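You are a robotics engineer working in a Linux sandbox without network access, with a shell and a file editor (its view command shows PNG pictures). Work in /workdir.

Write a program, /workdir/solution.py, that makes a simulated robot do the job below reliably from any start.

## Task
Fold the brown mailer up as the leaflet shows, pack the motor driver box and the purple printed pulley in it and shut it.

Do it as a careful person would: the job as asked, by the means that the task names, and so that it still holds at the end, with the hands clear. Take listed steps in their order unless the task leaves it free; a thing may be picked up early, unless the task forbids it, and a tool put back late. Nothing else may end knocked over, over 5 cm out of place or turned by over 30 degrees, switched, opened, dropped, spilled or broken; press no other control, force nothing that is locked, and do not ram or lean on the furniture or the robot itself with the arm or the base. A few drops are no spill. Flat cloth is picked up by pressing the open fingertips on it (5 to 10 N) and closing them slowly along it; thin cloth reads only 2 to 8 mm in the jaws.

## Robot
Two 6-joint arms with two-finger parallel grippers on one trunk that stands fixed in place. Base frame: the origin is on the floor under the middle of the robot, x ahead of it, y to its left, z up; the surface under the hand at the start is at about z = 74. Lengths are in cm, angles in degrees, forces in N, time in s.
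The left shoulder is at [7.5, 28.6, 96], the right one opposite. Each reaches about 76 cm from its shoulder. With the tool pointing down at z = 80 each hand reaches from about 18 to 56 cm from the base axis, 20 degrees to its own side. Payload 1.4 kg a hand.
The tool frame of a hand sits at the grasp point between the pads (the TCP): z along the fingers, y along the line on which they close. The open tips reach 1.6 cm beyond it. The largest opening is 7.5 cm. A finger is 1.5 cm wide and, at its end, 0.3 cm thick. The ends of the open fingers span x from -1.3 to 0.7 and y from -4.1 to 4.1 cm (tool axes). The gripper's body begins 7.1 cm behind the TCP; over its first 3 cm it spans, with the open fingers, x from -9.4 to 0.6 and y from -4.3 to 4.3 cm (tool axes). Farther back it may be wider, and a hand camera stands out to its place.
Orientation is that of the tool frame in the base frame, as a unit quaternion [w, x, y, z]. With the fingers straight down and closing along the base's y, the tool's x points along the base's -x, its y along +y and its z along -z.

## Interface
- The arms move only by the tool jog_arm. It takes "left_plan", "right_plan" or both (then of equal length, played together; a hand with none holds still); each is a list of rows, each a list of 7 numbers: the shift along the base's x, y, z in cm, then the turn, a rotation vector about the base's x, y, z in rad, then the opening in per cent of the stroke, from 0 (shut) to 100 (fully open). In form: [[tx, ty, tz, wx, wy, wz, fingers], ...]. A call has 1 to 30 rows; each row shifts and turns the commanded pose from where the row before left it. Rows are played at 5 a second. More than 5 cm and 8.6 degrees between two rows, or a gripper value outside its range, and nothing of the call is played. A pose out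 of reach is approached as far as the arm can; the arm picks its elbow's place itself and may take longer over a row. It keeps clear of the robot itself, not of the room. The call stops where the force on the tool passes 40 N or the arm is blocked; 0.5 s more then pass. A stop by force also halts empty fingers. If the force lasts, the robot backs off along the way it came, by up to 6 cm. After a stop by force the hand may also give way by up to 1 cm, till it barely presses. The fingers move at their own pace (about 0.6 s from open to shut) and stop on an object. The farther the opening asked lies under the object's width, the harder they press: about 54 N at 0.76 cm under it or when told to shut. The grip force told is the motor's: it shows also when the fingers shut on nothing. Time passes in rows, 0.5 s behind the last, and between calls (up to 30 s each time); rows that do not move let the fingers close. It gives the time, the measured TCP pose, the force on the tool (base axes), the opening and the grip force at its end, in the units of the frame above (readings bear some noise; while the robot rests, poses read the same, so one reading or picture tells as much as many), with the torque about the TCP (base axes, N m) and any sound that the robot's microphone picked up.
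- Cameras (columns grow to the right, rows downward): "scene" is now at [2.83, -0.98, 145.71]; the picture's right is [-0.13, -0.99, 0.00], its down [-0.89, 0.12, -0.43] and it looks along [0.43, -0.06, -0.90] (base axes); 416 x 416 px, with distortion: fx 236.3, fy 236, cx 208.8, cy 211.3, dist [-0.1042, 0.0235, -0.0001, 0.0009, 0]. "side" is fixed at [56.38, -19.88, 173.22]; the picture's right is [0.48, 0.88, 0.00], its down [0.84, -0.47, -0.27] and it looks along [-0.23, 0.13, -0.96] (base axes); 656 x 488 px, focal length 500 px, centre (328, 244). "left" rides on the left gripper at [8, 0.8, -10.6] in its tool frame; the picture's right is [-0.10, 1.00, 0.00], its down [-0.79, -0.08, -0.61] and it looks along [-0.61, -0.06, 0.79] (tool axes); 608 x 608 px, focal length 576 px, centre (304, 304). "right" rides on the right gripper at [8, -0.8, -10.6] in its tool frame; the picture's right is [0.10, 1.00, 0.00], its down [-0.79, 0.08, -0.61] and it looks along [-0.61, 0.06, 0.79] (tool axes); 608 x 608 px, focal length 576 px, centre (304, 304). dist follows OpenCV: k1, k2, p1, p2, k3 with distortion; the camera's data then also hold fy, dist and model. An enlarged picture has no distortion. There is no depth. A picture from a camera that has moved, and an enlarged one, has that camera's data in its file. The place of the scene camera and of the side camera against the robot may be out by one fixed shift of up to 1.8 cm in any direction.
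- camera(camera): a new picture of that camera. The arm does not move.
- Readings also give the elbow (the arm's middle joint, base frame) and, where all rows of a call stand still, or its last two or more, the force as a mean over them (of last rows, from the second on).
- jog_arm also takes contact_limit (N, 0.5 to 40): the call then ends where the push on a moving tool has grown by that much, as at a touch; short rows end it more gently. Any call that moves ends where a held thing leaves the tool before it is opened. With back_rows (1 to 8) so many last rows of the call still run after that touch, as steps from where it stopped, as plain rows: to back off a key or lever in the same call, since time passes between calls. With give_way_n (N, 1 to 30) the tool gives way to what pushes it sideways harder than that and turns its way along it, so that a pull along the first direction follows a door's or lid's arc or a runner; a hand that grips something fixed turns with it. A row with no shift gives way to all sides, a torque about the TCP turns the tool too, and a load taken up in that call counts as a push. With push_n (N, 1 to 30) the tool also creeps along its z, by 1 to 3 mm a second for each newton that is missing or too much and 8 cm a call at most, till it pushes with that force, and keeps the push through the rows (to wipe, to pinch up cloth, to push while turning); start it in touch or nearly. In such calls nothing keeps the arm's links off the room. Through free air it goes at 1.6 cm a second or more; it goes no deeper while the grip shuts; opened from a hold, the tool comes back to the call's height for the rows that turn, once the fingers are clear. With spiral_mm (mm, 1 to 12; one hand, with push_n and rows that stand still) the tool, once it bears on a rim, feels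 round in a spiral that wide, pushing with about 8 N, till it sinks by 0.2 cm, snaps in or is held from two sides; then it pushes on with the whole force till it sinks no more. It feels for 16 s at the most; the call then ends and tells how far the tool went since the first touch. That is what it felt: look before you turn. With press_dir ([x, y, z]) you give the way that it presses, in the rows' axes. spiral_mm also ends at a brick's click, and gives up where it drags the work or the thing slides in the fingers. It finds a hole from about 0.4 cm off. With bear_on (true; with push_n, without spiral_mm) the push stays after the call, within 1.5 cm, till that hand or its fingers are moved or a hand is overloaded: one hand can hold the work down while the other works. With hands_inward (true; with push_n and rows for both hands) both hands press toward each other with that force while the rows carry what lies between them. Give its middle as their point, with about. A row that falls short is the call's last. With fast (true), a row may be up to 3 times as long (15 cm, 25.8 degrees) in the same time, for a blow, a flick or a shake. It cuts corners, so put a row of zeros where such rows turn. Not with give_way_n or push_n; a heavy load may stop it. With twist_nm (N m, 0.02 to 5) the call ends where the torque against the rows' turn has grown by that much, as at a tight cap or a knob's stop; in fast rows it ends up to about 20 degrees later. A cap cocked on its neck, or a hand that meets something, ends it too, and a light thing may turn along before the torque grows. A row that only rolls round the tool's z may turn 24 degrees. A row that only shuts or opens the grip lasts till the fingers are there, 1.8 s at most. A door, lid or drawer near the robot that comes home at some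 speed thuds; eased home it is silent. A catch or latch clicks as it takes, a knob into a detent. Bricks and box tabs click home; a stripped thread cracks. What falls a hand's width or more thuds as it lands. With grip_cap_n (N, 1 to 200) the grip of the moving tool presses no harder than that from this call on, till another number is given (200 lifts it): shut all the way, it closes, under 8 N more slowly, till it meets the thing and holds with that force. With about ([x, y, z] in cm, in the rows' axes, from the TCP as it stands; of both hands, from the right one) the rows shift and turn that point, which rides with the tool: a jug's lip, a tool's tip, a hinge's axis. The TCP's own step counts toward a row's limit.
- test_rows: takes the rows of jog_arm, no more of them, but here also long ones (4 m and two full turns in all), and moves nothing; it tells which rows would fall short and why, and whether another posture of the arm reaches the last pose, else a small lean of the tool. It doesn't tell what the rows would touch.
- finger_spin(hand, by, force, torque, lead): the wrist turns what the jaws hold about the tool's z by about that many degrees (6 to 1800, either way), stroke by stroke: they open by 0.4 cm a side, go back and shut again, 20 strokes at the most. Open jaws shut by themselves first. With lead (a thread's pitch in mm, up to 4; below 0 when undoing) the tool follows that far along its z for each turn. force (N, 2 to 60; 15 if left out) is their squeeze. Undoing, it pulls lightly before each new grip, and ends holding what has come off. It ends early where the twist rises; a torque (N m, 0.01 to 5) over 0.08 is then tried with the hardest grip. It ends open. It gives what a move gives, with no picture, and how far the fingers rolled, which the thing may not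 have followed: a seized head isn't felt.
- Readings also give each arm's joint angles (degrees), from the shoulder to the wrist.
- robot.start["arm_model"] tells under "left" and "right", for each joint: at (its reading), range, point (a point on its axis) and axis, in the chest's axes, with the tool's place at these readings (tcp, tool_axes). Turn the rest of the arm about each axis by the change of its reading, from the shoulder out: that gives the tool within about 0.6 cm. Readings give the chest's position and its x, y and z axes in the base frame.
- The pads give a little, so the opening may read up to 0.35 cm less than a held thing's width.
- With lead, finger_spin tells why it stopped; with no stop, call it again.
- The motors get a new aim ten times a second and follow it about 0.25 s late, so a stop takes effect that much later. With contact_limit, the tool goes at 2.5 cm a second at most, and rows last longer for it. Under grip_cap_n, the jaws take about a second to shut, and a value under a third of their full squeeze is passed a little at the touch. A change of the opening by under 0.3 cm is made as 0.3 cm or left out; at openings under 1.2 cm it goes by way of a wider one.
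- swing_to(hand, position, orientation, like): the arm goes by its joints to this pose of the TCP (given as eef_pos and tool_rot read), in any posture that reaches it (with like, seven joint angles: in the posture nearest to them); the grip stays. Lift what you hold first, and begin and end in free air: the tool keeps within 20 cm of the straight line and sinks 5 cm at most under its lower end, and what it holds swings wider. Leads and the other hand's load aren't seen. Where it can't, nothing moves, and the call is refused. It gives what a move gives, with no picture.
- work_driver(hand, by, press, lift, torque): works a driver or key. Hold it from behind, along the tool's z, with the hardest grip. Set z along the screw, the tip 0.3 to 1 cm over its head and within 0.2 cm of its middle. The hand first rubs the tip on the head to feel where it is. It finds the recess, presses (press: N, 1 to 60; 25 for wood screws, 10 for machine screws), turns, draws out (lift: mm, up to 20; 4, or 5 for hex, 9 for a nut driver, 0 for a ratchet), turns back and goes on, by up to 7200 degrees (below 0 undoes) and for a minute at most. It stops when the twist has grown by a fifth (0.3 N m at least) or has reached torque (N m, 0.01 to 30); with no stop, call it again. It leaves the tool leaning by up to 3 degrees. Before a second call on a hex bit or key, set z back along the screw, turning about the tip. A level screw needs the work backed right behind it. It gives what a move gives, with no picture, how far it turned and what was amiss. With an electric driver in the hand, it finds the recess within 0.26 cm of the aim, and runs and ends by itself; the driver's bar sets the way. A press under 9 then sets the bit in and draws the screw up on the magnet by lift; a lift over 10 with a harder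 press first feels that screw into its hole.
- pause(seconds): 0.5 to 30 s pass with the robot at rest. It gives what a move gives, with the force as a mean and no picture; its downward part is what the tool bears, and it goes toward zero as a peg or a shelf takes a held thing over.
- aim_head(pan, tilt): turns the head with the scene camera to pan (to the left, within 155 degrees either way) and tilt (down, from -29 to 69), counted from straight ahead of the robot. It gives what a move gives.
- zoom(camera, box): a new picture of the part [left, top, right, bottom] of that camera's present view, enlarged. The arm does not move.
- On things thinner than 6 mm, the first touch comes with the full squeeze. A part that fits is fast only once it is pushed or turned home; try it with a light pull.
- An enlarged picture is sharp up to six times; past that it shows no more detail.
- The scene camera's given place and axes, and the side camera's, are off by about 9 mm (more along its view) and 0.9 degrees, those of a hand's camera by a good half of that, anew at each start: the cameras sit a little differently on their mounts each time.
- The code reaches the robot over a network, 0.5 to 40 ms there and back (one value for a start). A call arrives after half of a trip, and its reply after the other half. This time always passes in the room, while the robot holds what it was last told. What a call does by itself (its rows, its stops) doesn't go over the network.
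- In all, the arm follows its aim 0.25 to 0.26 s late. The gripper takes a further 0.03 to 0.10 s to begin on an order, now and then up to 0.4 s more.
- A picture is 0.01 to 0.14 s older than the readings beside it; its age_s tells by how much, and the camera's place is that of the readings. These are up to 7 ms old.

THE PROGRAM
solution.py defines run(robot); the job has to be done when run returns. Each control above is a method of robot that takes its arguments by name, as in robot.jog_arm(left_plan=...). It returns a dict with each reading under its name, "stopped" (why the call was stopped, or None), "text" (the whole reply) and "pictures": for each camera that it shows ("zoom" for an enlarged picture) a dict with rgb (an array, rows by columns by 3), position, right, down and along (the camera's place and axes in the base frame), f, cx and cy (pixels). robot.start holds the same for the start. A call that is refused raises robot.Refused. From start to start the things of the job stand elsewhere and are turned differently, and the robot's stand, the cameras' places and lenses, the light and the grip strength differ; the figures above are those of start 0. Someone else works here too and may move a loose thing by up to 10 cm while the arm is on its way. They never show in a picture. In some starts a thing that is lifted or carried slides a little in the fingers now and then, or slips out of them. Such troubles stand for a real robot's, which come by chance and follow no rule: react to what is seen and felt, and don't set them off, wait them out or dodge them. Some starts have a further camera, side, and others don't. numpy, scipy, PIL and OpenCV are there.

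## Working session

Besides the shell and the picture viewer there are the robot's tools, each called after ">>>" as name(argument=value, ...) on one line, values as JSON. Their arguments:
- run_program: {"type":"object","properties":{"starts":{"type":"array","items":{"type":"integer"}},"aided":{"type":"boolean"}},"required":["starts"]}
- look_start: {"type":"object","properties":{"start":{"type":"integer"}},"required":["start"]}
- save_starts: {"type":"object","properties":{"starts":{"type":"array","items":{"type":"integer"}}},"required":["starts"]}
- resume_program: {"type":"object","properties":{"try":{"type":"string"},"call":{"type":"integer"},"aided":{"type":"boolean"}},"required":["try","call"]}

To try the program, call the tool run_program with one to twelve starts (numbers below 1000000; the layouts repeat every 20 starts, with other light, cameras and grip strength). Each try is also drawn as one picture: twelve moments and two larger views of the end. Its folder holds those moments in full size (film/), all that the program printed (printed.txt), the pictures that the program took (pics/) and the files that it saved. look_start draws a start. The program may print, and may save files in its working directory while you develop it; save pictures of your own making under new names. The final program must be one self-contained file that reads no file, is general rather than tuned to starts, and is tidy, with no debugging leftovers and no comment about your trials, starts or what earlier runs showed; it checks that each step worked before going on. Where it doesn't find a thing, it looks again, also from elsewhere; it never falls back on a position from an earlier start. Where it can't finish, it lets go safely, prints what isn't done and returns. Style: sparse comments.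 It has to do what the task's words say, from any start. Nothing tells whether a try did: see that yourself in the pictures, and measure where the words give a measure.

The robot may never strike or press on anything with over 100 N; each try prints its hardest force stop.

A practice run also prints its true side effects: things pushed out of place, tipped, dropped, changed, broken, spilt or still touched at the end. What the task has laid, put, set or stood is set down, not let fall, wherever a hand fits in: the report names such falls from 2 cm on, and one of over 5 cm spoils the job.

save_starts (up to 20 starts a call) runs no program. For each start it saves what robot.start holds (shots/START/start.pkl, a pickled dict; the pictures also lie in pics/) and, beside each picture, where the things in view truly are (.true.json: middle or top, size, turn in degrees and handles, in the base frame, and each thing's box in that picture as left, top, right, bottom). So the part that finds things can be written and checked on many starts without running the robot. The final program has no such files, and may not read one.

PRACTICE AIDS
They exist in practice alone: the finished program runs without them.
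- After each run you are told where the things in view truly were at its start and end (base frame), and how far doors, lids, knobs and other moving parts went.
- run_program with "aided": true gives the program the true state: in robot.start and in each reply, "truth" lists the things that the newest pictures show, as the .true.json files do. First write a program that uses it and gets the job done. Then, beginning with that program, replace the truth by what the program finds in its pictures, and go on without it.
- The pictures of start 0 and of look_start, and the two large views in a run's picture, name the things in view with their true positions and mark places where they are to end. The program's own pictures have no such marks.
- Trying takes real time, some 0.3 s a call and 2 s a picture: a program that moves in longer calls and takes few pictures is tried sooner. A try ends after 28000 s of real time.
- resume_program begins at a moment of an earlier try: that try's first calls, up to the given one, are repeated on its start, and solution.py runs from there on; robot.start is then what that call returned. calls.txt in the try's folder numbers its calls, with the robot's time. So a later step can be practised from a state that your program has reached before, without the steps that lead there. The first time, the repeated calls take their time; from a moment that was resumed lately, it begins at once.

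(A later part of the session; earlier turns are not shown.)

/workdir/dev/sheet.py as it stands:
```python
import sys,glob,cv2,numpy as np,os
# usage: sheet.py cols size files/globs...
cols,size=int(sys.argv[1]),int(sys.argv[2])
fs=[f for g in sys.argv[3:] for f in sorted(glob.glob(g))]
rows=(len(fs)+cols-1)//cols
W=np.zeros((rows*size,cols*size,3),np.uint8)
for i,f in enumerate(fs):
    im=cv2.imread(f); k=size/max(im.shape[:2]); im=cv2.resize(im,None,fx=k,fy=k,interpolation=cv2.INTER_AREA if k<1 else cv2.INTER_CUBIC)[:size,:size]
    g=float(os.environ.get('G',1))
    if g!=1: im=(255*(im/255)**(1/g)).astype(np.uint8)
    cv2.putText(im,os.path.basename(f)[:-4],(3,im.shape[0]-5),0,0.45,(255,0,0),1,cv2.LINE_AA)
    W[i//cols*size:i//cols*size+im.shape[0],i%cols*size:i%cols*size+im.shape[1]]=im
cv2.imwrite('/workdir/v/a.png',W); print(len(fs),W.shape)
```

```bash
cd /workdir && cat src/sides.py; cd runs/127_start253/pics && python3 /workdir/dev/sheet.py 4 400 152_zoom.png 153_zoom.png 156_zoom.png 158_zoom.png 170_zoom.png 171_zoom.png 178_zoom.png 185_zoom.png 190_zoom.png 193_zoom.png 212_zoom.png 226_zoom.png
```

```text
from fold import *

BOX_X = 36.5


class Sides(Folding):
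    def steady(self, roll=0.0, force=6):
        """Sets the box on the table, or lifts its far side, with the hand that holds it."""
        side, place = self.holder, self.stand
        pose = carried(self.grip, Pose(place.origin, place.R, 0.0))
        pivot, turn = place.point(0, side * SIDE_V), rot(place.R[:, 0], -side * roll)
        self.go(side, pushing(side, Pose(pivot + turn @ (pose.p - pivot), turn @ pose.R, 0.0), -force * Z), turn=4)

    def settle(self):
        self.steady(force=1)
        self.steady()
        self.card = Card(*self.stand.origin[:2], 0, self.card.angles)
        self.look()

    def set_box(self):
        side = self.holder = -self.lead
        wall = Card(0, 0, 0, {"front": 89})
        pose = wall.pose("front", side, (-7.0, self.tip(side)[1], 0), FRONT_GRIP)
        self.grip, self.stand = shifted(pose, -TABLE * Z), Place(BOX_X, self.lane, 0)
        self.settle()

    def behind_ear(self, side, wall, angle, angles, shift=(0, 0, 0)):
        ear, u = (wall + " ear", side), WALL_U + 1.7
        frame = self.card.bent((ear, angle)).frame(ear)
        at = self.card.place.local(frame.p + frame.R @ vec(-u if wall == "front" else u, side * (EAR_V + 3.8), -0.5))
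        return self.at(side, at * vec(1, side, 1) + shift, angles)

    def sweep_ear(self, side, wall, angles, way):
        def pose(angle, shift=(0, 0, 0)):
            return self.behind_ear(side, wall, angle, angles, shift)

        self.travel(side, pose(way[0], (0, 6, 3)), 7)
        self.go(side, pose(way[0]), step=2.5)
        self.go(side, *map(pose, way[1:-1]), step=2)
        self.go(side, pose(way[-1]), step=1.0, rest=1)
        self.go(side, *(pose(angle) for angle in (120, 85) if angle < way[-1]), pose(70, (0, 3, 4)), step=2.5)

    def fold_ears(self, side):
        ears = ("back ear", side), ("front ear", side)
        for _ in range(3):
            back, front = (self.card.angles[ear] for ear in ears)
            if back < 25:
                self.sweep_ear(side, "back", (0, 58, 8), (-55, -10, 30, 65, 95))
            if back < 68:
                self.sweep_ear(side, "back", (-90, -28, 31), (25, 70, 105, 135, 170))
            if front < 68:
                self.sweep_ear(side, "front", (-90, 0, 35), (-25, 10, 45, 80, 110, 135, 166))
            self.go(side, self.at(side, (-1, 24, 9), (0, 45, 15)), step=4, turn=7.5)
            if min(self.look(*((ear, 82) for ear in ears))) >= 68:
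                return
        raise Failed(f"the {NAME[side]} ears would not stay folded")

    def beside(self, side, v, z, tilt, pitch, gap=0.0, force=None):
        """Across a side wall; v and z place the inner finger's tip."""
        return self.at(side, (-0.5, v, z), (0, tilt, pitch), gap, (0, -gap / 2, 1.6), force)

    def astride(self, side, z, tilt, gap, down=0):
        """Across a side wall, the outer finger against its top."""
        return self.beside(side, 9.47 - gap * cos(tilt) - (6 - z) * sin(tilt), z, tilt, 26, gap, (0, 0, -down))

    def behind_side(self, side, angle):
        """The fingertip under the side wall's far end when that stands at this angle."""
        tilt, pitch = (np.interp(angle, (20, 40, 52, 65, 78, 90), way) for way in ((55, 50, 45, 38, 30, 20), (5, 10, 16, 22, 26, 26)))
        return self.beside(side, SIDE_V + 10.8 * cos(angle) + 0.5 * sin(angle), 0.14 + 10.8 * sin(angle) - 0.5 * cos(angle), tilt, pitch)

    def push_side_up(self, side, *angles):
        self.go(side, *(self.behind_side(side, angle) for angle in (*angles, 52, 65)))
        self.go(side, self.behind_side(side, 78), self.behind_side(side, 90), step=1.2)
        self.card = self.card.bent((("top", side), 7), (("inner", side), 6))
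        return self.look((("outer", side), 80))[0] > 55

    def raise_side(self, side):
        """The holding hand tips the box, so that the other's fingertip gets under the flat side wall."""
        for roll in (12, 14, 16):
            self.go(side, self.beside(side, 23.5, 2.5, 52, 5), step=3)
            self.steady(roll, 0)
            self.go(side, self.beside(side, 23, 0.5, 52, 5), self.beside(side, 19.8, 0.5, 52, 5))
            self.steady()
            if self.push_side_up(side, *((20, 40) if self.look((("outer", side), 5))[0] < 20 else ())):
                self.card = self.card.bent((("back ear", side), 89), (("front ear", side), 89))
                return
            self.card = self.card.bent((("top", side), 0), (("inner", side), 0))
            self.go(side, self.beside(side, 23.5, 11, 40, 15), step=3)
        raise Failed(f"the {NAME[side]} side wall could not be raised")

    def nudge_back(self, side, u):
        """A fingertip behind the lid sets the back wall upright, or its ear would bar the side wall's roll."""
        def pose(u, v):
            return self.at(side, (u, v, 13), (0, 52, 2))

        back, lid = self.card.angles["back"], self.card.angles["lid"]
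        behind = WALL_U + HEIGHT * cos(back) + 7.3 * cos(back + lid) / sin(back + lid) + 2.6
        self.go(side, pose(0, 21), pose(behind, 19), pose(behind, 6), step=3)
        self.go(side, pose(u, 6), step=1, rest=1)
        self.go(side, pose(behind, 6), pose(behind, 19), pose(0, 23), step=3)
        self.card = self.card.bent(("back", 89))

    def right_back(self, side):
        """Lets the side wall sink while the back wall is set upright, and raises it again."""
        for u in (5.4, 5.2, 5.0):
            self.go(side, *(self.behind_side(side, angle) for angle in (65, 40, 30)), self.beside(side, 22, 9, 52, 5), step=2)
            self.nudge_back(side, u)
            self.go(side, self.beside(side, 22.5, 5, 55, 5), self.behind_side(side, 25), step=3)
            if self.push_side_up(side, 40) and self.card.angles["back"] > 84:
                return

    def roll_side(self, side, again):
        """The inner finger rolls the inner wall over and down while the outer finger backs the outer wall."""
        def over(angle, gap):
            return self.beside(side, SIDE_V - 5 * sin(angle) + 0.2 * cos(angle), 6 + 5 * cos(angle) + 0.2 * sin(angle), 20, 26, gap)

        def down(angle, tilt):
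            v, z = 8.67 - 4.3 * cos(angle) - 0.14 * sin(angle), 6 - 4.3 * sin(angle)
            return self.beside(side, v, z, tilt, 26, (9.5 - v) / cos(tilt) + (6 - z) * max(0, -sin(tilt)))

        def under(v, z, tilt):
            return self.beside(side, v - OPEN * cos(tilt), z + OPEN * sin(tilt), tilt, 26, OPEN)

        if again:
            self.go(side, under(18, 9, 45), under(17, 2.5, 45), step=3, turn=7.5)
            self.go(side, under(13, 2.8, 45), under(11.3, 3.5, 45), under(9.9, 4.2, 35), over(85, 5.8), step=0.8)
        else:
            self.go(side, over(10, 1), over(35, 5.8), over(60, 5.8), over(85, 5.8), step=0.8)
        self.go(side, down(10, 15), down(30, 5), down(50, -5), step=0.8)
        self.go(side, shifted(down(62, -12), -0.8 * Z), step=0.8, rest=1)
        z = self.tip(side)[2] - 0.2
        self.go(side, self.astride(side, z, -12, 3.0), step=0.8)
        self.go(side, self.astride(side, z + 0.3, -12, 1.25), step=1.0, rest=4)
        self.go(side, self.astride(side, z, -4, 1.25, 5), step=1.0, turn=1.2, rest=1)

    def knead_side(self, side, clicks):
        """Rubs the inner wall down in a light grip, so that its tabs find their slots."""
        for squeeze, down in ((11, 15), (17, 23)):
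            if self.arms.clicks < clicks + 2:
                self.go(side, self.astride(side, 2.4, -1, 1.8), rest=1)
                self.go(side, self.astride(side, 2.4, -3, 1.2)._replace(gap=0.0), rest=6, grip_cap_n=squeeze)
                self.go(side, self.astride(side, 2.2, -3, 1.2, down)._replace(gap=0.0), step=0.4, rest=1)
                self.go(side, self.astride(side, self.tip(side)[2], -3, 1.2)._replace(gap=0.0))
        self.go(side, self.beside(side, 7, 1.5, 0, 26, 4), rest=1, grip_cap_n=200)
        self.go(side, self.beside(side, 7, 9, 0, 26, 4), step=3)

    def seat_side(self, side, forces, clicks):
        """Presses on the inner edge of the wall's top till both tabs have clicked into their slots."""
        def pose(z, force=0):
            return self.at(side, (-2.2, 8.6, z), (-90, 0, 7), 3.0, force=(0, 0, -force))

        self.go(side, pose(9), step=3, turn=7.5)
        self.go(side, pose(6.3), step=1.5)
        for force in forces:
            self.go(side, pose(6.1, force), step=1.0, rest=1)
            if self.arms.clicks >= clicks + 2:
                break
        self.go(side, pose(6.3), pose(9))

    def lock_side(self, side):
        clicks = self.arms.clicks
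        for attempt in range(8):
            if attempt and self.card.angles["back"] < 85:
                self.nudge_back(side, 5)
            self.roll_side(side, attempt > 0)
            self.knead_side(side, clicks)
            if self.arms.clicks < clicks + 2:
                self.seat_side(side, (10, 18, 26), clicks)
            locked = self.arms.clicks > clicks
            angles = (90, 80, 99) if locked else (52, 54, 63)
            self.card = self.card.bent(*zip((("outer", side), ("top", side), ("inner", side)), angles))
            self.look()
            if locked:
                return
        raise Failed(f"the {NAME[side]} side wall's tabs did not lock")

    def change_hands(self):
        """The free hand takes the box by its finished side wall, and the other lets go of the front wall."""
        side, other = -self.holder, self.holder
        self.go(side, self.beside(side, 7, 9, 0, 48, 4), step=3, turn=7.5)
        self.go(side, self.beside(side, 7, 3.2, 0, 48, 4), step=2)
        self.go(side, self.beside(side, 9, 3.2, 0, 48), rest=5, grip_cap_n=30)
        if not 0.4 < self.arms.read(side).gap < 1.6:
            raise Failed("the finished side wall could not be gripped")
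        self.holder, self.stand = side, Place(BOX_X + 1.3, self.lane, 0)
        self.grip = relative(self.arms.aim[side], Pose(self.card.place.origin, self.card.place.R, 0.0))
        here = self.arms.read(other)
        self.go(other, here._replace(gap=0.0))
        self.go(other, here._replace(gap=2.5), rest=2)
        self.go(other, shifted(here._replace(gap=2.5), 9 * Z), step=3)
        self.go(other, self.at(other, (-2, 22, 10), (-45, 20, 20)), step=4, turn=7.5)
        self.settle()
12 (1200, 1600, 3)
```

View /workdir/v/a.png

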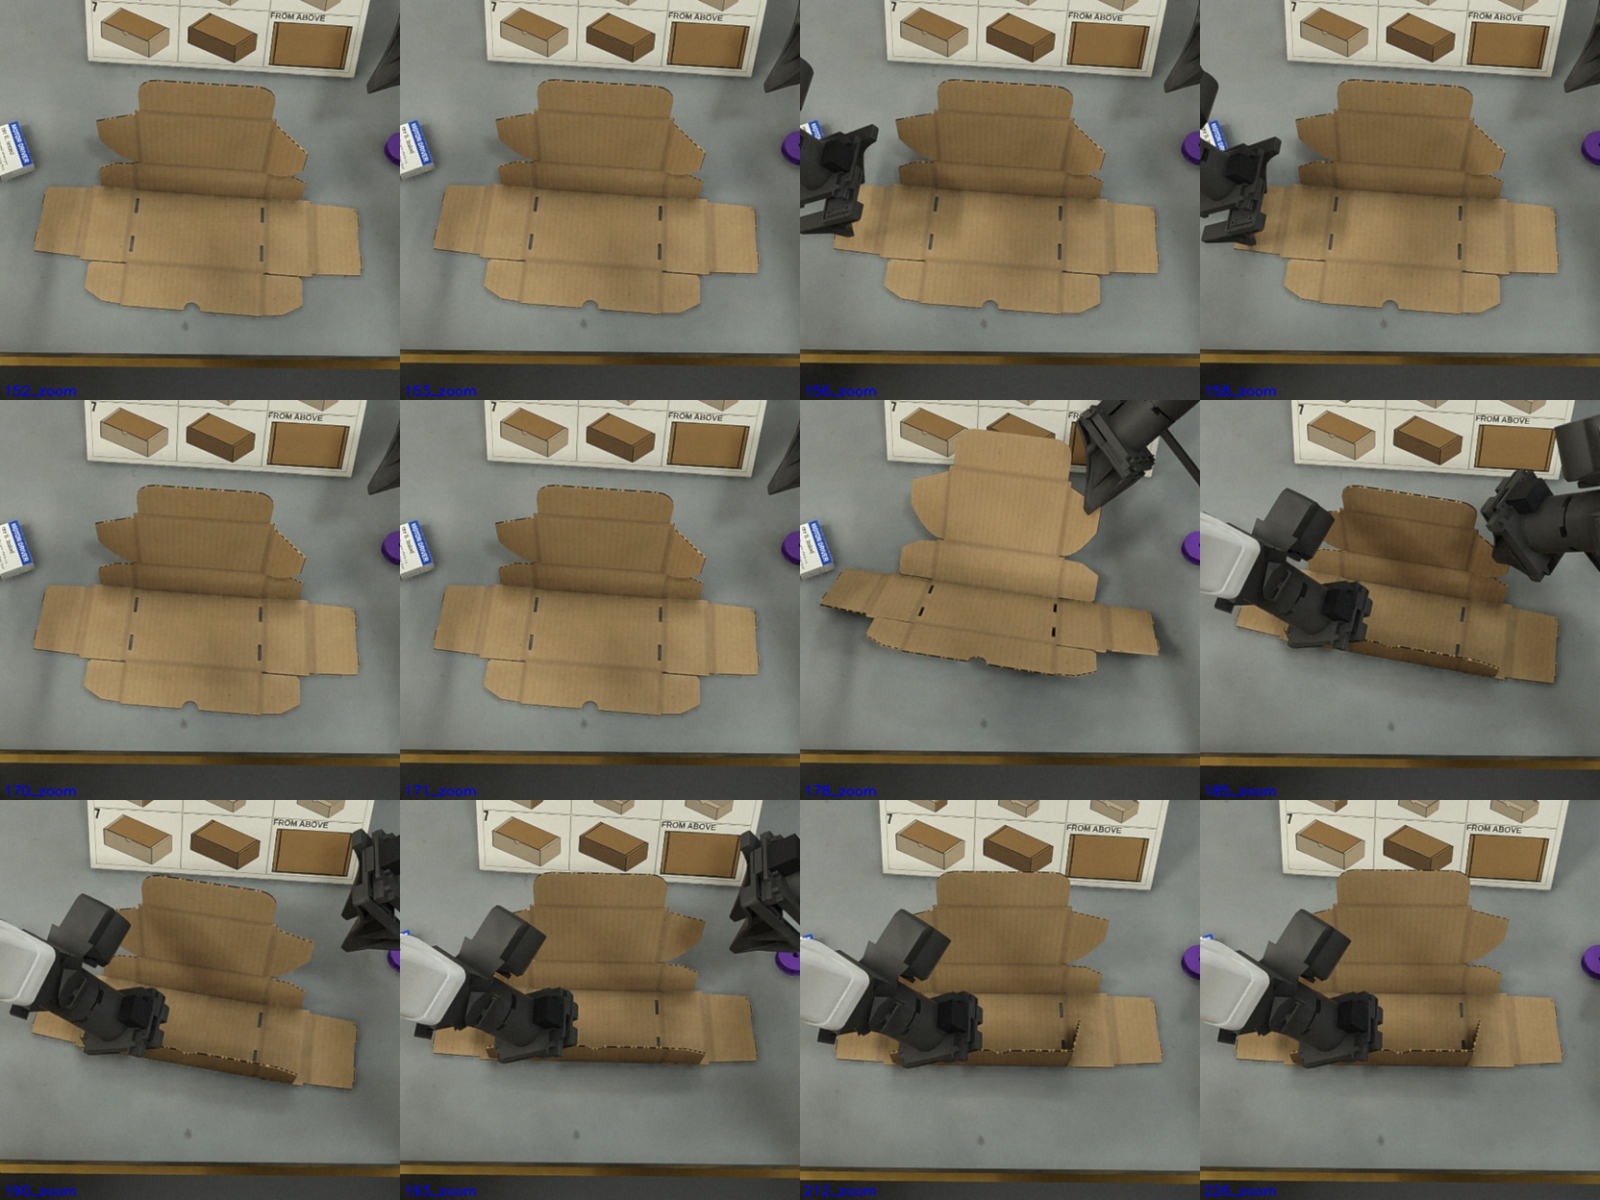

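```bash
cd /workdir && cat dev/stub.py; echo ------; cat dev/harness.py | head -150; echo ------; cat dev/exp_base.py; echo -----; cat src/job.py
```

```text
import sys; sys.path[:0]=['/workdir/dev']
import harness, exp
def run(robot): harness.drive(robot, exp.Job, exp.STAGES, open('/workdir/dev/until').read().strip())
------
import os, sys, glob, pickle, time, traceback
sys.path[:0]=['/workdir/src']
from core import *
np.set_printoptions(precision=2, suppress=True, linewidth=220)
LOG=[None]
def log(*a):
    if LOG[0] is None: LOG[0]=open('log.txt','a')
    print(*a,file=LOG[0],flush=True)
import builtins; builtins.note=log
class Spy:
    """wraps the robot: counts calls, keeps truth, logs odd replies"""
    def __init__(s,robot): s.robot=robot; s.start=robot.start; s.Refused=robot.Refused; s.n=0; s.T={}; s.last=robot.start; s.pic0=robot.start.get('pictures'); s.note(robot.start)
    def note(s,r):
        for t in r.get('truth') or []: s.T[t['name'].replace('brown mailer ','')]=dict(t,t=s.n)
    def __getattr__(s,name):
        f=getattr(s.robot,name)
        def call(**kw):
            r=f(**kw); s.n+=1; s.note(r)
            if name=='camera' and kw['camera']=='scene': s.pic0={**s.pic0,'scene':r['pictures']['scene']}
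            if name=='jog_arm':
                with open('jog.pkl','ab') as f_: pickle.dump((s.n,kw,{k:v for k,v in r.items() if k not in('pictures','truth')}),f_)
            if name not in('zoom','camera','test_rows'):
                s.last=r
                extra=[l for l in r['text'].split('\n') if l and not l.startswith(('clock','left_','right_','chest','head','left joints','right joints')) and 'stops so far' not in l]
                if extra or r['stopped']: log('   !!',s.n,str(extra or r['stopped'])[:130].replace('hand out of reach, approached as far as the arm can','OOR'))
            return r
        return call
SPY=[None]
def short(n): return n.replace('left ','L').replace('right ','R').replace('wall','').replace('front ear','fe').replace('back ear','be').replace('lid wing','wing').replace('flap','').replace(' ','')
SEEN={}
def truth(tag='',more='',full=False):
    s=SPY[0]; t=s.T.get('brown mailer')
    if not t: log(s.n,tag,more); return
    c=t['centre']; m=f"M{c[0]},{c[1]},{t['yaw']+90:.0f}"+(f" z{c[2]-74.15:.1f} t{t['tilt']}" if t['tilt']>1 or c[2]>74.35 else '')
    now={short(n):(t['now'],'' if t['t']==s.n else '?') for n,t in sorted(s.T.items()) if 'now' in t}
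    out=[f'{k}={a:.0f}{q}' for k,(a,q) in now.items() if (abs(a)>=1.5 if full else abs(a-SEEN.get(k,0))>=2)]
    SEEN.update({k:a for k,(a,q) in now.items() if full or abs(a-SEEN.get(k,0))>=2})
    log(f"{s.n} {tag}:",*([m] if full or m!=SEEN.get('M') else []),*out,more); SEEN['M']=m
def true_place():
    t=SPY[0].T['brown mailer']; return Place(t['centre'][0],t['centre'][1],t['yaw']+90)
def state(arms,side,box=None,ref=(0,0,1.6)):
    r=arms.read(side); p=r.p+r.R@vec(ref[0],ref[1]*side,ref[2]); R=box.R.T if box else np.eye(3)
    log(f"      {NAME[side][0]} tip{box.local(p) if box else p} e{R@arms.lag(side)} r{np.degrees(turn_between(arms.aim[side].R,r.R)).round(0)} F{(R@vec(*arms.now[NAME[side]+'_force'])).round(0)} w{r.gap} room{joint_room(side,r):.0f}")
def project(pic,P):
    d=np.atleast_2d(P)-pic['position']
    z=d@pic['along']; x=d@pic['right']/z; y=d@pic['down']/z
    if pic.get('dist') is not None:
        k1,k2,p1,p2,k3=pic['dist']; r2=x*x+y*y; g=1+k1*r2+k2*r2**2+k3*r2**3
        x,y=x*g+2*p1*x*y+p2*(r2+2*x*x),y*g+p1*(r2+2*y*y)+2*p2*x*y
    return np.c_[pic['cx']+pic['f']*x,pic['cy']+pic.get('fy',pic['f'])*y]
def save(name,pic):
    os.makedirs('s',exist_ok=True); cv2.imwrite(f's/{SPY[0].n:03d}_{name}.png',np.ascontiguousarray(pic['rgb'][:,:,::-1]))
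def snap(name,P,half=18,cams=('scene',)):
    s=SPY[0]
    for cam in cams:
        if cam not in('left','right') and cam not in s.pic0: continue
        if cam in('left','right'): save(name+cam[0],s.camera(camera=cam)['pictures'][cam]); continue
        pic=s.pic0[cam]; c=project(pic,P)[0]; r=half*pic['f']/((P-pic['position'])@pic['along'])
        H,W=pic['rgb'].shape[:2]
        save(name+cam[1],s.zoom(camera=cam,box=[int(b) for b in(max(0,c[0]-r),max(0,c[1]-r),min(W,c[0]+r),min(H,c[1]+r))])['pictures']['zoom'])
def key(r): return '_'.join(f'{x:.1f}' for x in [r['clock'],*r['left_eef_pos'],*r['right_eef_pos']])
def drive(robot,Job,stages,until=None):
    try: drive_(robot,Job,stages,until)
    finally: pass
def drive_(robot,Job,stages,until=None):
    spy=SPY[0]=Spy(robot); done=[]
    job=Job(spy); pickle.dump({k:v for k,v in robot.start.items() if k not in('pictures','truth')},open('jog.pkl','wb'))
    if robot.start['clock']>1:
        f='/workdir/dev/ck/'+key(robot.start)+'.pkl'
        if os.path.exists('/workdir/dev/force_ck'): f=open('/workdir/dev/force_ck').read().strip()
        if not os.path.exists(f):
            r=robot.start; d=lambda g:np.abs(np.array(list(map(float,os.path.basename(g)[:-4].split('_'))))-np.array(list(map(float,key(r).split('_'))))).max()
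            f=min(glob.glob('/workdir/dev/ck/*.pkl'),key=d); log('nearest checkpoint',d(f))
        D=pickle.load(open(f,'rb')); done=D['done']; spy.n=D['n']; spy.pic0=D['pic0']; spy.T={**D['T'],**spy.T}
        for t in spy.T.values():
            if t['t']==0: t['t']=spy.n
        vars(job.arms).update(D['aim'])
        for k,v in D['job'].items():
            if k=='eyes': vars(job.eyes).update(v)
            else: setattr(job,k,v)
        if not hasattr(job,'link'): job.link=(true_place(),job.card.place)
        log('resumed after',done[-1],spy.n)
    for st in stages:
        name=st if isinstance(st,str) else st[0]+str(st[1])
        if name in done: continue
        t0=time.time()
        try:
            getattr(job,st)() if isinstance(st,str) else getattr(job,st[0])(*st[1:])
        except Exception:
            log('FAIL',*[f'{f.name}{f.lineno}' for f in traceback.extract_tb(sys.exc_info()[2])[1:] if f.name not in('both','go')],repr(sys.exc_info()[1])[:150]); truth('error'); return
        done=done+[name]
        if name=='calibrate': job.link=(true_place(),job.card.place)
        job.arms.now=spy.pause(seconds=0.5)
        truth('='+name,full=True)
        J={k:v for k,v in vars(job).items() if k not in('robot','arms','eyes')}
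        if hasattr(job,'eyes'): J['eyes']={k:v for k,v in vars(job.eyes).items() if k not in('robot','arms')}
        pickle.dump(dict(done=done,n=spy.n,aim={k:v for k,v in vars(job.arms).items() if k not in('robot','now')},job=J,pic0=spy.pic0,T=spy.T),open('/workdir/dev/ck/'+key(spy.last)+'.pkl','wb'))
        log(f'CK {name} call {spy.n} clock {spy.last["clock"]:.0f} real {time.time()-t0:.0f}')
        if name==until: break
------
from tools import *
import pack, lid, main
class Everything:
    def __contains__(s,n): return True
class Job(Dev,main.Mailing):
    LOUD=Everything(); PICS=()
    def ears1(s): s.fold_ears(s.lead)
    def nudge1(s): s.right_back(s.lead)
    def raise1(s): s.raise_side(s.lead)
    def lock1(s): s.lock_side(s.lead)
    def ears2(s):
        s.fold_ears(-s.lead)
    def raise2(s): s.raise_side(-s.lead)
    def lock2(s): s.lock_side(-s.lead)
    def pack1(s): s.let_go_of_box(); s.pack(pack.DRIVER)
    def pack2(s): s.pack(pack.PULLEY)
    def botch(s):
        side=-s.lead; s.loose=('lid',); s.card=s.card.bent(('back',90),('lid',1)); s.look()
        s.back_stop(-side); s.bend_tuck(side)
        W=lid.TUCK_WAY; lid.TUCK_WAY=[(9,42,7),(16,48,7),(23,53,7),(30,55,7)]+[(l,55,7) for l in range(37,BOTCH,7)]
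        s.fold_tuck(side); lid.TUCK_WAY=W
        if BOTCH>70: s.press_home(side)
        s.stand_beside(side); s.leave_back(-side)
BOTCH=int(open('/workdir/dev/botch').read())
STAGES=['calibrate','choose_lane','square_up','take_wing','slide_to_work','raise_back','raise_front','set_box','ears1','raise1','nudge1','lock1','change_hands','ears2','raise2','lock2','pack1','pack2','bend_wings']+['botch']*(BOTCH>0)+['shut']
-----
from things import *

FLOOR = Place(0, 0, 0)
TIP = (0, 0, 1.6)
SURVEY = [((-2, 14, 16), (0, 0, -15)), ((-2, 14, 8), (0, 15, -10)), ((-2, 16, 5), (0, 45, 0)), ((0, 12, 12), (-45, 0, 0)),
          ((0, 8, 10), (-90, 0, 10)), ((0, 8, 6), (-90, 0, 30)), ((-5, 4, 8), (-90, -20, 0)), ((0, 0, 14), (-120, 0, -10)),
          ((0, -4, 12), (-90, 0, 10)), ((6, 10, 12), (-30, 20, 10)), ((10, 10, 6), (0, 20, 20)), ((3, 16, 11), (-50, 30, -5))]


class Job:
    loose = "back", "lid"

    def __init__(self, robot):
        self.robot = robot
        self.arms = Arms(robot)
        self.eyes = Eyes(robot, self.arms)
        self.card = self.backdrop = self.lane = self.lead = self.holder = self.load = None

    def at(self, side, at, angles, gap=0.0, ref=TIP, force=None):
        return self.card.place.pose(side, at, tool(*angles), gap, ref, force)

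    def tip(self, side, ref=TIP):
        """Where a point of the hand is, in the mailer's frame and as for the left hand."""
        pose, mirror = self.arms.read(side), vec(1, side, 1)
        return self.card.place.local(pose.p + pose.R @ (vec(*ref) * mirror)) * mirror

    def both(self, goals, step=1.5, turn=6.0, **options):
        if not self.arms.move(goals, step, turn, **options):
            raise Failed("an arm was stopped: " + (self.arms.now["stopped"] or "out of reach"))

    def go(self, side, *poses, **options):
        self.both({side: poses}, **options)

    def travel(self, side, pose, height=12.0):
        if not self.arms.travel({side: pose}, height):
            raise Failed("an arm was stopped on its way")

    def park(self, *sides):
        goals = {side: FLOOR.pose(side, (27, 40, 18), tool(), OPEN) for side in sides or NAME}
        if not self.arms.travel(goals, 14):
            for side, goal in goals.items():
                if not self.arms.move({side: goal}):
                    self.arms.swing(side, goal)

    def pinches_card(self, side):
        return 0.1 < self.arms.read(side).gap < 1

    def picture(self, point, half):
        view = self.eyes.scene(point, half)
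        view.discount({side: self.arms.read(side) for side in NAME}, self.backdrop)
        return view

    def look(self, *worked):
        """Finds the mailer anew and measures the `worked` creases, each given with the angle expected; gives these angles."""
        expected = self.card.bent(*worked)
        loose = dict.fromkeys(self.loose if expected.angles["back"] else (), 3)
        spreads = {**loose, **{crease: 5 for crease, _ in worked}}
        for half in (26, 38, 48):
            view = self.picture(expected.place.point(3, 0, 3), half)
            card = expected if half == 26 else locate(view, expected, half - 24, range(-45, 46, 3))[0]
            card = follow(view, card, loose)[0]
            for crease, angle in worked:
                card = card.bent((crease, gauge(view, card.bent((crease, angle)), crease)))
            card, quality = follow(view, card, spreads)
            if quality > 0.62:
                self.card, self.quality = card, quality
                return [card.angles[crease] for crease, _ in worked]
        raise Failed("the mailer is not to be seen as it should stand")

    def stayed(self):
        """Looks whether the mailer still is where it was last seen."""
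        before = self.card.place
        self.look()
        return np.linalg.norm(self.card.place.origin - before.origin) < 2.5 and abs(self.card.place.yaw - before.yaw) < 8

    def approach(self, side, pose, height=12.0):
        """Travels to the pose on the mailer that `pose` gives, and again if the mailer has moved meanwhile."""
        for _ in range(3):
            self.travel(side, pose(), height)
            if self.stayed():
                return
        raise Failed("the mailer keeps moving")

    def find(self, kind):
        near = vec(42, 14 * kind.side, TABLE)
        for side in (None, *NAME):
            place = spot(self.picture(near, 48), kind, near, 45)
            if place:
                return spot(self.picture(place.origin, 11), kind, place.origin, 4) or place
            if side:
                self.travel(side, FLOOR.pose(side, (32, 28, 21), tool(), OPEN), 18)
                place = spot(self.eyes.hand(side), kind, near, 45)
                self.park(side)
                if place:
                    return place
        raise Failed(f"the {kind.name} was not found")

    def choose_lane(self):
        """The mailer is folded midway between the two things; the hand on that side leads."""
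        self.look()
        self.backdrop = self.picture(vec(46, 0, TABLE), 45).without(self.card)
        self.lane = np.clip(np.mean([self.find(kind).origin[1] for kind in (DRIVER, PULLEY)]), -8, 8)
        self.lead = LEFT if self.lane > 0 else RIGHT

    def find_blank(self):
        for pan, tilt in ((0, 62), (20, 55), (-20, 55)):
            self.eyes.turn_head(pan, tilt)
            view = self.eyes.scene(vec(42, pan / 2, TABLE), 48)
            self.eyes.balance("scene", [view])
            card, match = locate(view, Card(38, 0, 0), 35, range(-180, 180, 3))
            view = self.eyes.scene(card.place.point(7, 0), 27)
            x, _ = fit(lambda x: [(view, card.changed(x))], np.zeros(3), (1, 1, 3), (2.0, 1.2, 0.8))
            card = card.changed(x)
            views = [self.eyes.scene(card.place.point(*uv), 15) for uv in ((0, 11), (0, -11), (16, 0))]
            error, quality = fit(lambda x: [(v.moved(x[:3], x[3:]), card) for v in views], np.zeros(6),
                                 [1.5] * 3 + [0.02] * 3, (1.0, 0.6, 0.4, 0.25, 0.2))
            note("blank", card.place.origin, card.place.yaw, match, quality, error[:3], np.degrees(error[3:]))
            if match > 0.5 and quality > 0.6:
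                self.eyes.head_error, self.card = error, card
                return
        raise Failed("the flat mailer was not found")

    def sight_hand(self, side):
        """Looks at the blank with one hand's camera from many postures."""
        shots, (x, y, _) = [], self.card.place.origin
        place = Place(np.clip(x, 27, 34), y, np.clip(self.card.place.yaw, -15, 15))
        self.eyes.mounts.pop(side, None)
        for at, angles in SURVEY:
            pose = place.pose(side, at, tool(*angles), OPEN)
            if joint_room(side, pose) > 5 and stand_room(side, pose) > 1:
                (self.arms.move if shots else self.arms.travel)({side: pose})
                shots.append((self.arms.reading(side), self.eyes.hand(side)))
        self.park(side)
        self.eyes.balance(side, [view for _, view in shots])
        note("gains", self.eyes.gains["scene"], self.eyes.gains[side])
        reading, view = shots[0]
        mount = self.eyes.mounts[side] = camera_mount(view, reading, np.max([v.light for _, v in shots], 0))
        fitted = [(reading, *aligned(view, self.card)) for reading, view in shots]
        note("mount", mount[0], vec(*[q for *_, q in fitted]))
        return [Sighting(side, reading, view, self.card, mount) for reading, view, quality in fitted if quality > 0.5]

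    def calibrate(self):
        self.park()
        for _ in range(3):
            self.find_blank()
            sightings = self.sight_hand(LEFT) + self.sight_hand(RIGHT)
            arms, misses = fit_arms(sightings)
            note("misses", misses, arms[LEFT][0].frame, "sag", arms[LEFT][0].sag, arms[RIGHT][0].sag)
            if all(sum(s.side == side and miss < 0.5 for s, miss in zip(sightings, misses)) >= 5 for side in NAME):
                return self.adopt(arms)
        raise Failed("the hands' cameras don't agree with the arms")

    def adopt(self, arms):
        """Takes over the arms' errors, and moves the head's picture of the world onto the arms' frame."""
        frame, eyes = arms[LEFT][0].frame, self.eyes
        back, head = rot(Z, -frame[3]), vec(*eyes.head["position"])

        def moved(p):
            return back @ (p - 35 * X - vec(*frame[:2], 0)) + 35 * X

        self.card = Card(*moved(self.card.place.origin)[:2], self.card.place.yaw - frame[3])
        eyes.head_error = np.r_[moved(head + eyes.head_error[:3]) - head,
                                turn_between(np.eye(3), back @ cv2.Rodrigues(eyes.head_error[3:])[0])]
        self.arms.set_errors({side: ArmError(side, e.offsets, e.sag, frame * vec(0, 0, 1, 0)) for side, (e, _) in arms.items()})
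        for side, (_, turn) in arms.items():
            eyes.mounts[side] = (eyes.mounts[side][0], eyes.mounts[side][1] @ cv2.Rodrigues(turn)[0].T)
```

```bash
cd /workdir && cat src/card.py; cat src/eyes.py
```

```text
from core import *

THICK = 0.28
WALL_U, SIDE_V, EAR_V, WING_V = 5.39, 9.33, 9.0, 8.2
HEIGHT, LID_U, TUCK_U, TOP_V, INNER_V, EDGE_V = 5.88, 11.28, 21.73, 15.21, 15.87, 21.38


def blank_panels():
    """name: (parent, a point of its crease, the way it extends from there, outline), all in the flat blank."""
    def both(half):
        return half + [(u, -v) for u, v in half[::-1]]

    def across(half):
        return half + [(-u, v) for u, v in half[::-1]]

    notch = [(-11.23 + 1.12 * cos(a), 1.12 * sin(a)) for a in (15, 45, 70, 90)]
    corner = [(24.9 + 2.2 * sin(a), 5.5 + 2.2 * cos(a)) for a in (0, 30, 60, 90)]
    ear = [(5.71, 9.0), (5.71, 13.4), (6.1, 13.82), (9.47, 13.82), (10.87, 11.38), (11.05, 9.0)]
    wing = [(11.58, 8.2), (11.72, 8.97), (12.05, 9.7), (12.68, 10.62), (13.6, 11.5), (16.0, 13.1), (19.35, 13.1), (21.1, 8.2)]
    panels = {"base": (None, (WALL_U, 0), (-1, 0), both([(-WALL_U, SIDE_V), (WALL_U, SIDE_V)])),
              "front": ("base", (-WALL_U, 0), (-1, 0), both(notch + [(-11.23, EAR_V), (-WALL_U, EAR_V)])),
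              "back": (None, (WALL_U, 0), (1, 0), both([(WALL_U, EAR_V), (LID_U, EAR_V)])),
              "lid": ("back", (LID_U, 0), (1, 0), both([(LID_U, WING_V), (TUCK_U, WING_V)])),
              "tuck": ("lid", (TUCK_U, 0), (1, 0), both([(TUCK_U, 7.7)] + corner))}
    for s in NAME:
        for name, parent, v, outline in (
                ("front ear", "front", EAR_V, [(-u, v) for u, v in ear]), ("back ear", "back", EAR_V, ear),
                ("wing", "lid", WING_V, wing),
                ("outer", "base", SIDE_V, across([(WALL_U, SIDE_V), (5.53, 9.83), (5.53, TOP_V)])),
                ("top", ("outer", s), TOP_V, across([(5.09, TOP_V), (5.07, INNER_V)])),
                ("inner", ("top", s), INNER_V, across([(5.07, INNER_V), (4.76, EDGE_V), (3.95, EDGE_V), (3.7, 21.62),
                                                       (1.95, 21.62), (1.7, EDGE_V)]))):
            panels[name, s] = (parent, (0, s * v), (0, s), [(u, s * v) for u, v in outline])
    return panels


PANELS = blank_panels()
SLOTS = [[(a * u, s * v) for u, v in ((1.67, 8.34), (3.97, 8.34), (3.97, 8.85), (1.67, 8.85))] for a in (1, -1) for s in NAME]


def inside(outline, uv):
    a = np.array(outline)
    b = np.roll(a, -1, 0)
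    u, v = uv[:, :1], uv[:, 1:2]
    crossing = a[:, 0] + (v - a[:, 1]) * (b[:, 0] - a[:, 0]) / (b[:, 1] - a[:, 1] + 1e-12)
    return (((a[:, 1] > v) != (b[:, 1] > v)) & (u < crossing)).sum(1) % 2 == 1


def rim_points():
    """Points along the panels' rims: panel, place, outward normal, and the panel beyond (-1 at a cut edge)."""
    rows = []
    loops = [(i, p[3]) for i, p in enumerate(PANELS.values())] + [(0, slot) for slot in SLOTS]
    for k, (i, loop) in enumerate(loops):
        for a, b in zip(np.array(loop), np.roll(loop, -1, 0)):
            length = np.linalg.norm(b - a)
            normal = vec(b[1] - a[1], a[0] - b[0]) / length
            if inside(loop, ((a + b) / 2 + 0.02 * normal)[None])[0] != (k >= len(PANELS)):
                normal = -normal
            n = int(np.ceil(length / 0.6))
            rows += [[i, *(a + (b - a) * (j + 0.5) / n), *normal] for j in range(n)]
    rows = np.array(rows)
    beyond = np.full(len(rows), -1)
    probe = rows[:, 1:3] + 0.03 * rows[:, 3:5]
    for i, panel in enumerate(PANELS.values()):
        beyond[inside(panel[3], probe) & (rows[:, 0] != i)] = i
    return rows[:, 0].astype(int), rows[:, 1:3], rows[:, 3:5], beyond


RIM_PANEL, RIM_AT, RIM_OUT, RIM_BEYOND = rim_points()


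class Card:
    """The mailer as it stands: its place, the slope of the base and the back wall, and the angle of each other crease."""

    def __init__(self, x, y, yaw, angles=None):
        self.place, self.angles = Place(x, y, yaw), {name: (angles or {}).get(name, 0.0) for name in PANELS}
        frames = {None: (self.place.R, self.place.origin + THICK / 2 * Z)}
        for name, (parent, at, out, _) in PANELS.items():
            R, t = frames[parent]
            turn = rot(vec(out[1], -out[0], 0), self.angles[name])
            frames[name] = (R @ turn, t + R @ (vec(*at, 0) - turn @ vec(*at, 0)))
        self.R, self.t = (np.array([frames[name][k] for name in PANELS]) for k in (0, 1))

    def changed(self, by=(0, 0, 0), angles=None):
        x, y = self.place.origin[:2]
        return Card(x + by[0], y + by[1], self.place.yaw + by[2], {**self.angles, **(angles or {})})

    def bent(self, *pairs):
        return self.changed(angles=dict(pairs))

    def frame(self, panel):
        i = list(PANELS).index(panel)
        return Pose(self.t[i], self.R[i], 0.0)

    def pose(self, panel, side, at, R, gap=0.0, ref=(0, 0, 1.6)):
        """A hand's pose on a panel, written as for the left hand on the flat blank."""
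        pose = Pose(vec(*at) - R @ vec(*ref), R, gap)
        return carried(mirrored(pose) if side == RIGHT else pose, self.frame(panel))

    def points(self, panel, uvz):
        return np.einsum("nij,nj->ni", self.R[panel], uvz) + self.t[panel]

    def outlines(self):
        return [np.array(panel[3]) @ R[:, :2].T + t for panel, R, t in zip(PANELS.values(), self.R, self.t)]

    def hits(self, eye, points):
        """For each ray from the eye through a point, and each panel: how far along the ray it is met (inf if not)."""
        out = np.full((len(points), len(PANELS)), np.inf)
        for i, panel in enumerate(PANELS.values()):
            o, d = (eye - self.t[i]) @ self.R[i], (points - eye) @ self.R[i]
            along = -o[2] / (d[:, 2] + 1e-12)
            met = inside(panel[3], o[:2] + d[:, :2] * along[:, None]) & (along > 0)
            out[met, i] = along[met]
        return out
from view import *


def fingertips(light):
    """Where the two open fingertips lie in a hand camera's picture."""
    window = cv2.normalize(light[120:450], None, 0, 255, cv2.NORM_MINMAX).astype(np.uint8)
    dark = cv2.threshold(window, 0, 1, cv2.THRESH_BINARY_INV + cv2.THRESH_OTSU)[1]
    parts = cv2.connectedComponents(cv2.morphologyEx(dark, cv2.MORPH_OPEN, np.ones((3, 3), np.uint8)))[1]
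    tips = []
    for half in np.array_split(parts[-40:], 2, axis=1):
        rows, columns = np.nonzero(parts == np.bincount(half.ravel(), half.ravel() > 0).argmax())
        top = rows < rows.min() + 10
        tips.append((columns[top].mean(), rows[top].mean() + 120))
    return np.array(tips)


def camera_mount(view, reading, light):
    """The hand camera's place and axes in the tool frame, the place corrected by where it sees the fingertips."""
    eye, axes = reading.R.T @ (view.eye - reading.p), view.axes @ reading.R
    rays = np.c_[(fingertips(light) - view.centre) / view.f, [1, 1]] @ axes
    apart = vec(0, OPEN + 0.38, 0)
    depths = np.linalg.lstsq(np.c_[-rays[0], rays[1]], apart, rcond=None)[0]
    seen = vec(0.53, 0, 1.5) - depths @ rays / 2
    sound = np.linalg.norm(seen - eye) < 2.0 and np.linalg.norm(np.c_[-rays[0], rays[1]] @ depths - apart) < 0.4
    return (seen if sound else eye), axes


def aligned(view, card):
    """A hand camera's view, moved so that it agrees with the flat blank; and how well it does."""
    cell = 8
    n, margin = view.rgb.shape[0] // cell, int(view.f * np.radians(9) / cell)
    grid = (np.mgrid[-margin:n + margin, -margin:n + margin][::-1].reshape(2, -1).T + 0.5) * cell - 0.5
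    shape = np.isfinite(card.hits(view.eye, view.on_plane(grid, TABLE + THICK)).min(1)).reshape(n + 2 * margin, -1)
    brown, light = (cv2.resize(image, (n, n), interpolation=cv2.INTER_AREA) for image in (view.brown, view.light))
    evidence = (brown - 0.5) * (light > np.percentile(light, 80) - 0.6)
    score = cv2.matchTemplate(shape.astype(np.float32), evidence.astype(np.float32), cv2.TM_CCORR)
    down, right = (np.array(np.unravel_index(score.argmax(), score.shape)) - margin) * cell / view.f
    start = np.r_[0, 0, 0, view.axes[1] * right - view.axes[0] * down]
    x, quality = fit(lambda x: [(view.moved(x[:3], x[3:]), card)], start, [1] * 3 + [0.06] * 3, (1.5, 1.2, 0.8, 0.5, 0.3, 0.2))
    return view.moved(x[:3], x[3:]), quality


class Sighting:
    """A hand's true pose as its camera tells it, with a weight for each direction."""

    def __init__(self, side, reading, view, card, mount):
        self.side, self.reading = side, reading
        self.q = joints(side, reading)[0]
        self.torques = weight_torques(self.q)
        self.R = view.axes.T @ mount[1]
        self.p = view.eye - self.R @ mount[0]
        edges = Edges(view, card)
        edges.find(0.2)

        def misfit(x):
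            return edges.misfit(view.moved(x[:3] + np.cross(x[3:], view.eye - self.p), x[3:]), card)

        J = np.array([(misfit(1e-3 * d) - misfit(np.zeros(6))) / 1e-3 for d in np.eye(6)]).T / 0.25
        spread = np.linalg.inv(J.T @ J + 1e-3 * np.eye(6)) + np.diag([0.1] * 3 + [0.004] * 3) ** 2
        self.weight = np.linalg.cholesky(np.linalg.inv(spread)).T

    def misfit(self, error, mount_turn):
        pose = error.true(self.reading, self.q, self.torques)
        return np.r_[self.p - pose.p, turn_between(pose.R @ cv2.Rodrigues(mount_turn)[0], self.R)]


def fit_arms(sightings):
    """Each arm's error and its camera's turn on the mount, and how far each sighting stays off them."""
    sag = vec(0.1, 0.1, 0.1, 0.65, 0.65, 0.65)
    spread = np.r_[[3] * 6, 0.5 * sag, [0.01] * 3]

    def model(x):
        parts = dict(zip(NAME, x[4:].reshape(2, -1) * spread))
        return {side: (ArmError(side, c[:6], sag + c[6:12], x[:4] * vec(2, 2, 0.5, 1.5)), c[12:]) for side, c in parts.items()}

    def residuals(x):
        arms = model(x)
        return np.concatenate([s.weight @ s.misfit(*arms[s.side]) for s in sightings] + [x])

    arms = model(least_squares(residuals, np.zeros(4 + 2 * len(spread)), loss="soft_l1", f_scale=2.0, max_nfev=12).x)
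    return arms, vec(*(np.linalg.norm(s.misfit(*arms[s.side])[:3]) for s in sightings))


class Eyes:
    def __init__(self, robot, arms):
        self.robot, self.arms = robot, arms
        self.head, self.head_error, self.mounts = None, np.zeros(6), {}
        self.gains = dict.fromkeys(("scene", *NAME), 1.0)

    def balance(self, camera, views):
        """Takes a camera's colour cast out of these views and later ones: the table is grey, and the card redder."""
        colours = np.concatenate([view.table_colours() for view in views])
        colours = colours[colours.sum(1) > 0.6 * np.percentile(colours.sum(1), 80)] + 1
        redness = colours[:, 0] / colours[:, 2]
        grey = np.median(colours[redness < 1.2 * np.percentile(redness, 5)], 0)
        self.gains[camera] = self.gains[camera] * grey.mean() / grey
        for view in views:
            view.tint(grey.mean() / grey)

    def turn_head(self, pan, tilt):
        self.arms.now = self.robot.aim_head(pan=pan, tilt=tilt)
        self.head, self.head_error = self.robot.camera(camera="scene")["pictures"]["scene"], np.zeros(6)

    def scene(self, point, half):
        """An enlarged picture from the head that reaches `half` centimetres round the point."""
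        head = self.head
        shift, turn = self.head_error[:3], cv2.Rodrigues(self.head_error[3:])[0]
        d = np.array([head["right"], head["down"], head["along"]]) @ turn.T @ (point - head["position"] - shift)
        lens = np.array([[head["f"], 0, head["cx"]], [0, head.get("fy", head["f"]), head["cy"]], [0, 0, 1]], float)
        pixel = cv2.projectPoints(d[None], np.zeros(3), np.zeros(3), lens, vec(*head.get("dist", [0] * 5)))[0].ravel()
        size = min(head["rgb"].shape[:2])
        radius = min(half * head["f"] / d[2], size / 2 - 1)
        x, y = np.clip(pixel, radius, size - radius)
        box = [int(round(b)) for b in (x - radius, y - radius, x + radius, y + radius)]
        return View(self.robot.zoom(camera="scene", box=box)["pictures"]["zoom"], self.gains["scene"]).moved(shift, self.head_error[3:])

    def hand(self, side):
        view = View(self.robot.camera(camera=NAME[side])["pictures"][NAME[side]], self.gains[side])
        if side in self.mounts:
            pose, (eye, axes) = self.arms.read(side), self.mounts[side]
            view.eye, view.axes = pose.p + pose.R @ eye, axes @ pose.R.T
        return view


def locate(view, card, reach, yaws):
    """Shifts and turns the card to where its outline holds the brown best; also gives how well (up to 1)."""
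    cell, half = 0.6, 62
    n = half + int(reach / cell)
    brown = view.overhead(view.likely, card.place.origin, n, cell)
    best = (-np.inf,)
    for yaw in yaws:
        shape = np.zeros((2 * half + 1,) * 2, np.uint8)
        for outline in card.changed((0, 0, yaw)).outlines():
            cells = (view.on_plane(view.project(outline), TABLE) - card.place.origin)[:, 1::-1] / cell + half
            cv2.fillPoly(shape, [np.round(cells * 16).astype(np.int32)], 1, shift=4)
        border = cv2.dilate(shape, np.ones((7, 7))) - shape
        score = cv2.matchTemplate(brown, (shape / shape.sum() - 0.5 * border / border.sum()).astype(np.float32), cv2.TM_CCORR)
        i, j = np.unravel_index(score.argmax(), score.shape)
        best = max(best, (score[i, j], (i + half - n) * cell, (j + half - n) * cell, yaw))
    return card.changed(best[1:]), best[0]
```

```bash
cd /workdir && echo ears1 > dev/until && cp dev/stub.py solution.py && cat dev/botch
```

```text
0
```

>>> run_program(starts=[253], aided=true)

```text
start 253: the program ran to its end; ended at 332 s after 213 calls; force stops 0; side effects: post box front is still touched; picture: runs/128_start253/film.png
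truly, at the start (base frame, cm): brown mailer middle [36.7, -3.3, 74.1], turned -75.0 degrees; motor driver box middle [48.5, 26.4, 74.9], turned -156.0 degrees; brown mailer inside top [37.1, -3.2, 74.3], turned -75.0 degrees; purple printed pulley middle [49.4, -30.6, 74.8], turned 177.0 degrees; teal t-shirt middle [61.9, -47.0, 77.5], its own corners (two of the hem, then the upper outer ends) [[53.8, -46.6, 74.2], [61.4, -44.7, 74.1], [63.5, -56.9, 74.1], [55.8, -39.7, 74.3]], the middle of its top edge [71.1, -52.3, 74.2], 17% lying open; brown mailer right inner wall middle [41.5, -21.5, 74.1], turned to 0.0 degrees (shut 90.0, open 0.0); brown mailer left inner wall middle [32.0, 14.9, 74.1], turned to 0.0 degrees (shut 90.0, open 0.0); napkin middle [59.6, 48.8, 76.2], its own corners [[49.9, 50.8, 75.0], [54.1, 40.5, 74.1], [56.6, 41.9, 74.1], [70.3, 58.3, 74.1]], 23% lying open; brown mailer right wall top middle [40.7, -18.4, 74.1], turned to 0.0 degrees (shut 90.0, open 0.0); brown mailer right front ear middle [31.7, -16.4, 74.1], turned to -0.0 degrees (shut 90.0, open 0.0); brown mailer left wall top middle [32.8, 11.8, 74.1], turned to 0.0 degrees (shut 90.0, open 0.0); brown mailer right outer wall middle [39.8, -15.2, 74.1], turned to -0.0 degrees (shut 90.0, open 0.0)
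truly, at the end (base frame, cm): brown mailer middle [38.5, -1.8, 74.1], turned -90.0 degrees; motor driver box middle [48.5, 26.4, 74.9], turned -156.0 degrees; brown mailer inside top [38.9, -1.8, 74.3], turned -90.0 degrees; purple printed pulley middle [49.4, -30.6, 74.8], turned 177.0 degrees; brown mailer left front ear middle [33.1, 9.6, 77.0], turned to 1.2 degrees (shut 90.0, open 0.0); brown mailer front wall middle [33.0, -1.7, 77.1], turned to 87.5 degrees (shut 90.0, open 0.0); brown mailer left outer wall middle [38.6, 10.5, 74.2], turned to 0.5 degrees (shut 90.0, open 0.0); brown mailer left wall top middle [38.6, 13.8, 74.2], turned to -0.1 degrees (shut 90.0, open 0.0); brown mailer left back ear middle [44.9, 9.5, 76.8], turned to -0.7 degrees (shut 90.0, open 0.0); brown mailer right inner wall middle [38.4, -20.6, 74.2], turned to -0.0 degrees (shut 90.0, open 0.0); brown mailer left inner wall middle [38.6, 17.0, 74.2], turned to 0.1 degrees (shut 90.0, open 0.0); brown mailer back wall middle [44.9, -1.8, 77.0], turned to 71.5 degrees (shut 90.0, open 0.0); brown mailer right wall top middle [38.4, -17.4, 74.2], turned to 0.0 degrees (shut 90.0, open 0.0); brown mailer left lid wing middle [47.1, 8.5, 84.9], turned to 0.1 degrees (shut 90.0, open 0.0); brown mailer right front ear middle [35.2, -11.5, 77.1], turned to 72.6 degrees (shut 90.0, open 0.0); brown mailer lid middle [47.0, -1.8, 84.9], turned to 5.3 degrees (shut 90.0, open 0.0)
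truly, parts that move: brown mailer right inner wall turns from 90 (shut) to 0 (open) degrees: 0 at the start, 0 to 0 on the way, -0 at the end; brown mailer left inner wall turns from 90 (shut) to 0 (open) degrees: 0 at the start, 0 to 1.7 on the way, 0.1 at the end; brown mailer right wall top turns from 90 (shut) to 0 (open) degrees: 0 at the start, 0 to 0.1 on the way, 0 at the end; brown mailer right front ear turns from 90 (shut) to 0 (open) degrees: -0 at the start, -0.4 to 142.6 on the way, 72.6 at the end; brown mailer left wall top turns from 90 (shut) to 0 (open) degrees: 0 at the start, -0.2 to 1.8 on the way, -0.1 at the end; brown mailer right outer wall turns from 90 (shut) to 0 (open) degrees: -0 at the start, -0.2 to 2.1 on the way, 0.3 at the end; brown mailer left outer wall turns from 90 (shut) to 0 (open) degrees: -0 at the start, -0.1 to 2.5 on the way, 0.5 at the end; brown mailer left back ear turns from 90 (shut) to 0 (open) degrees: 0 at the start, -10.9 to 0.1 on the way, -0.7 at the end
```

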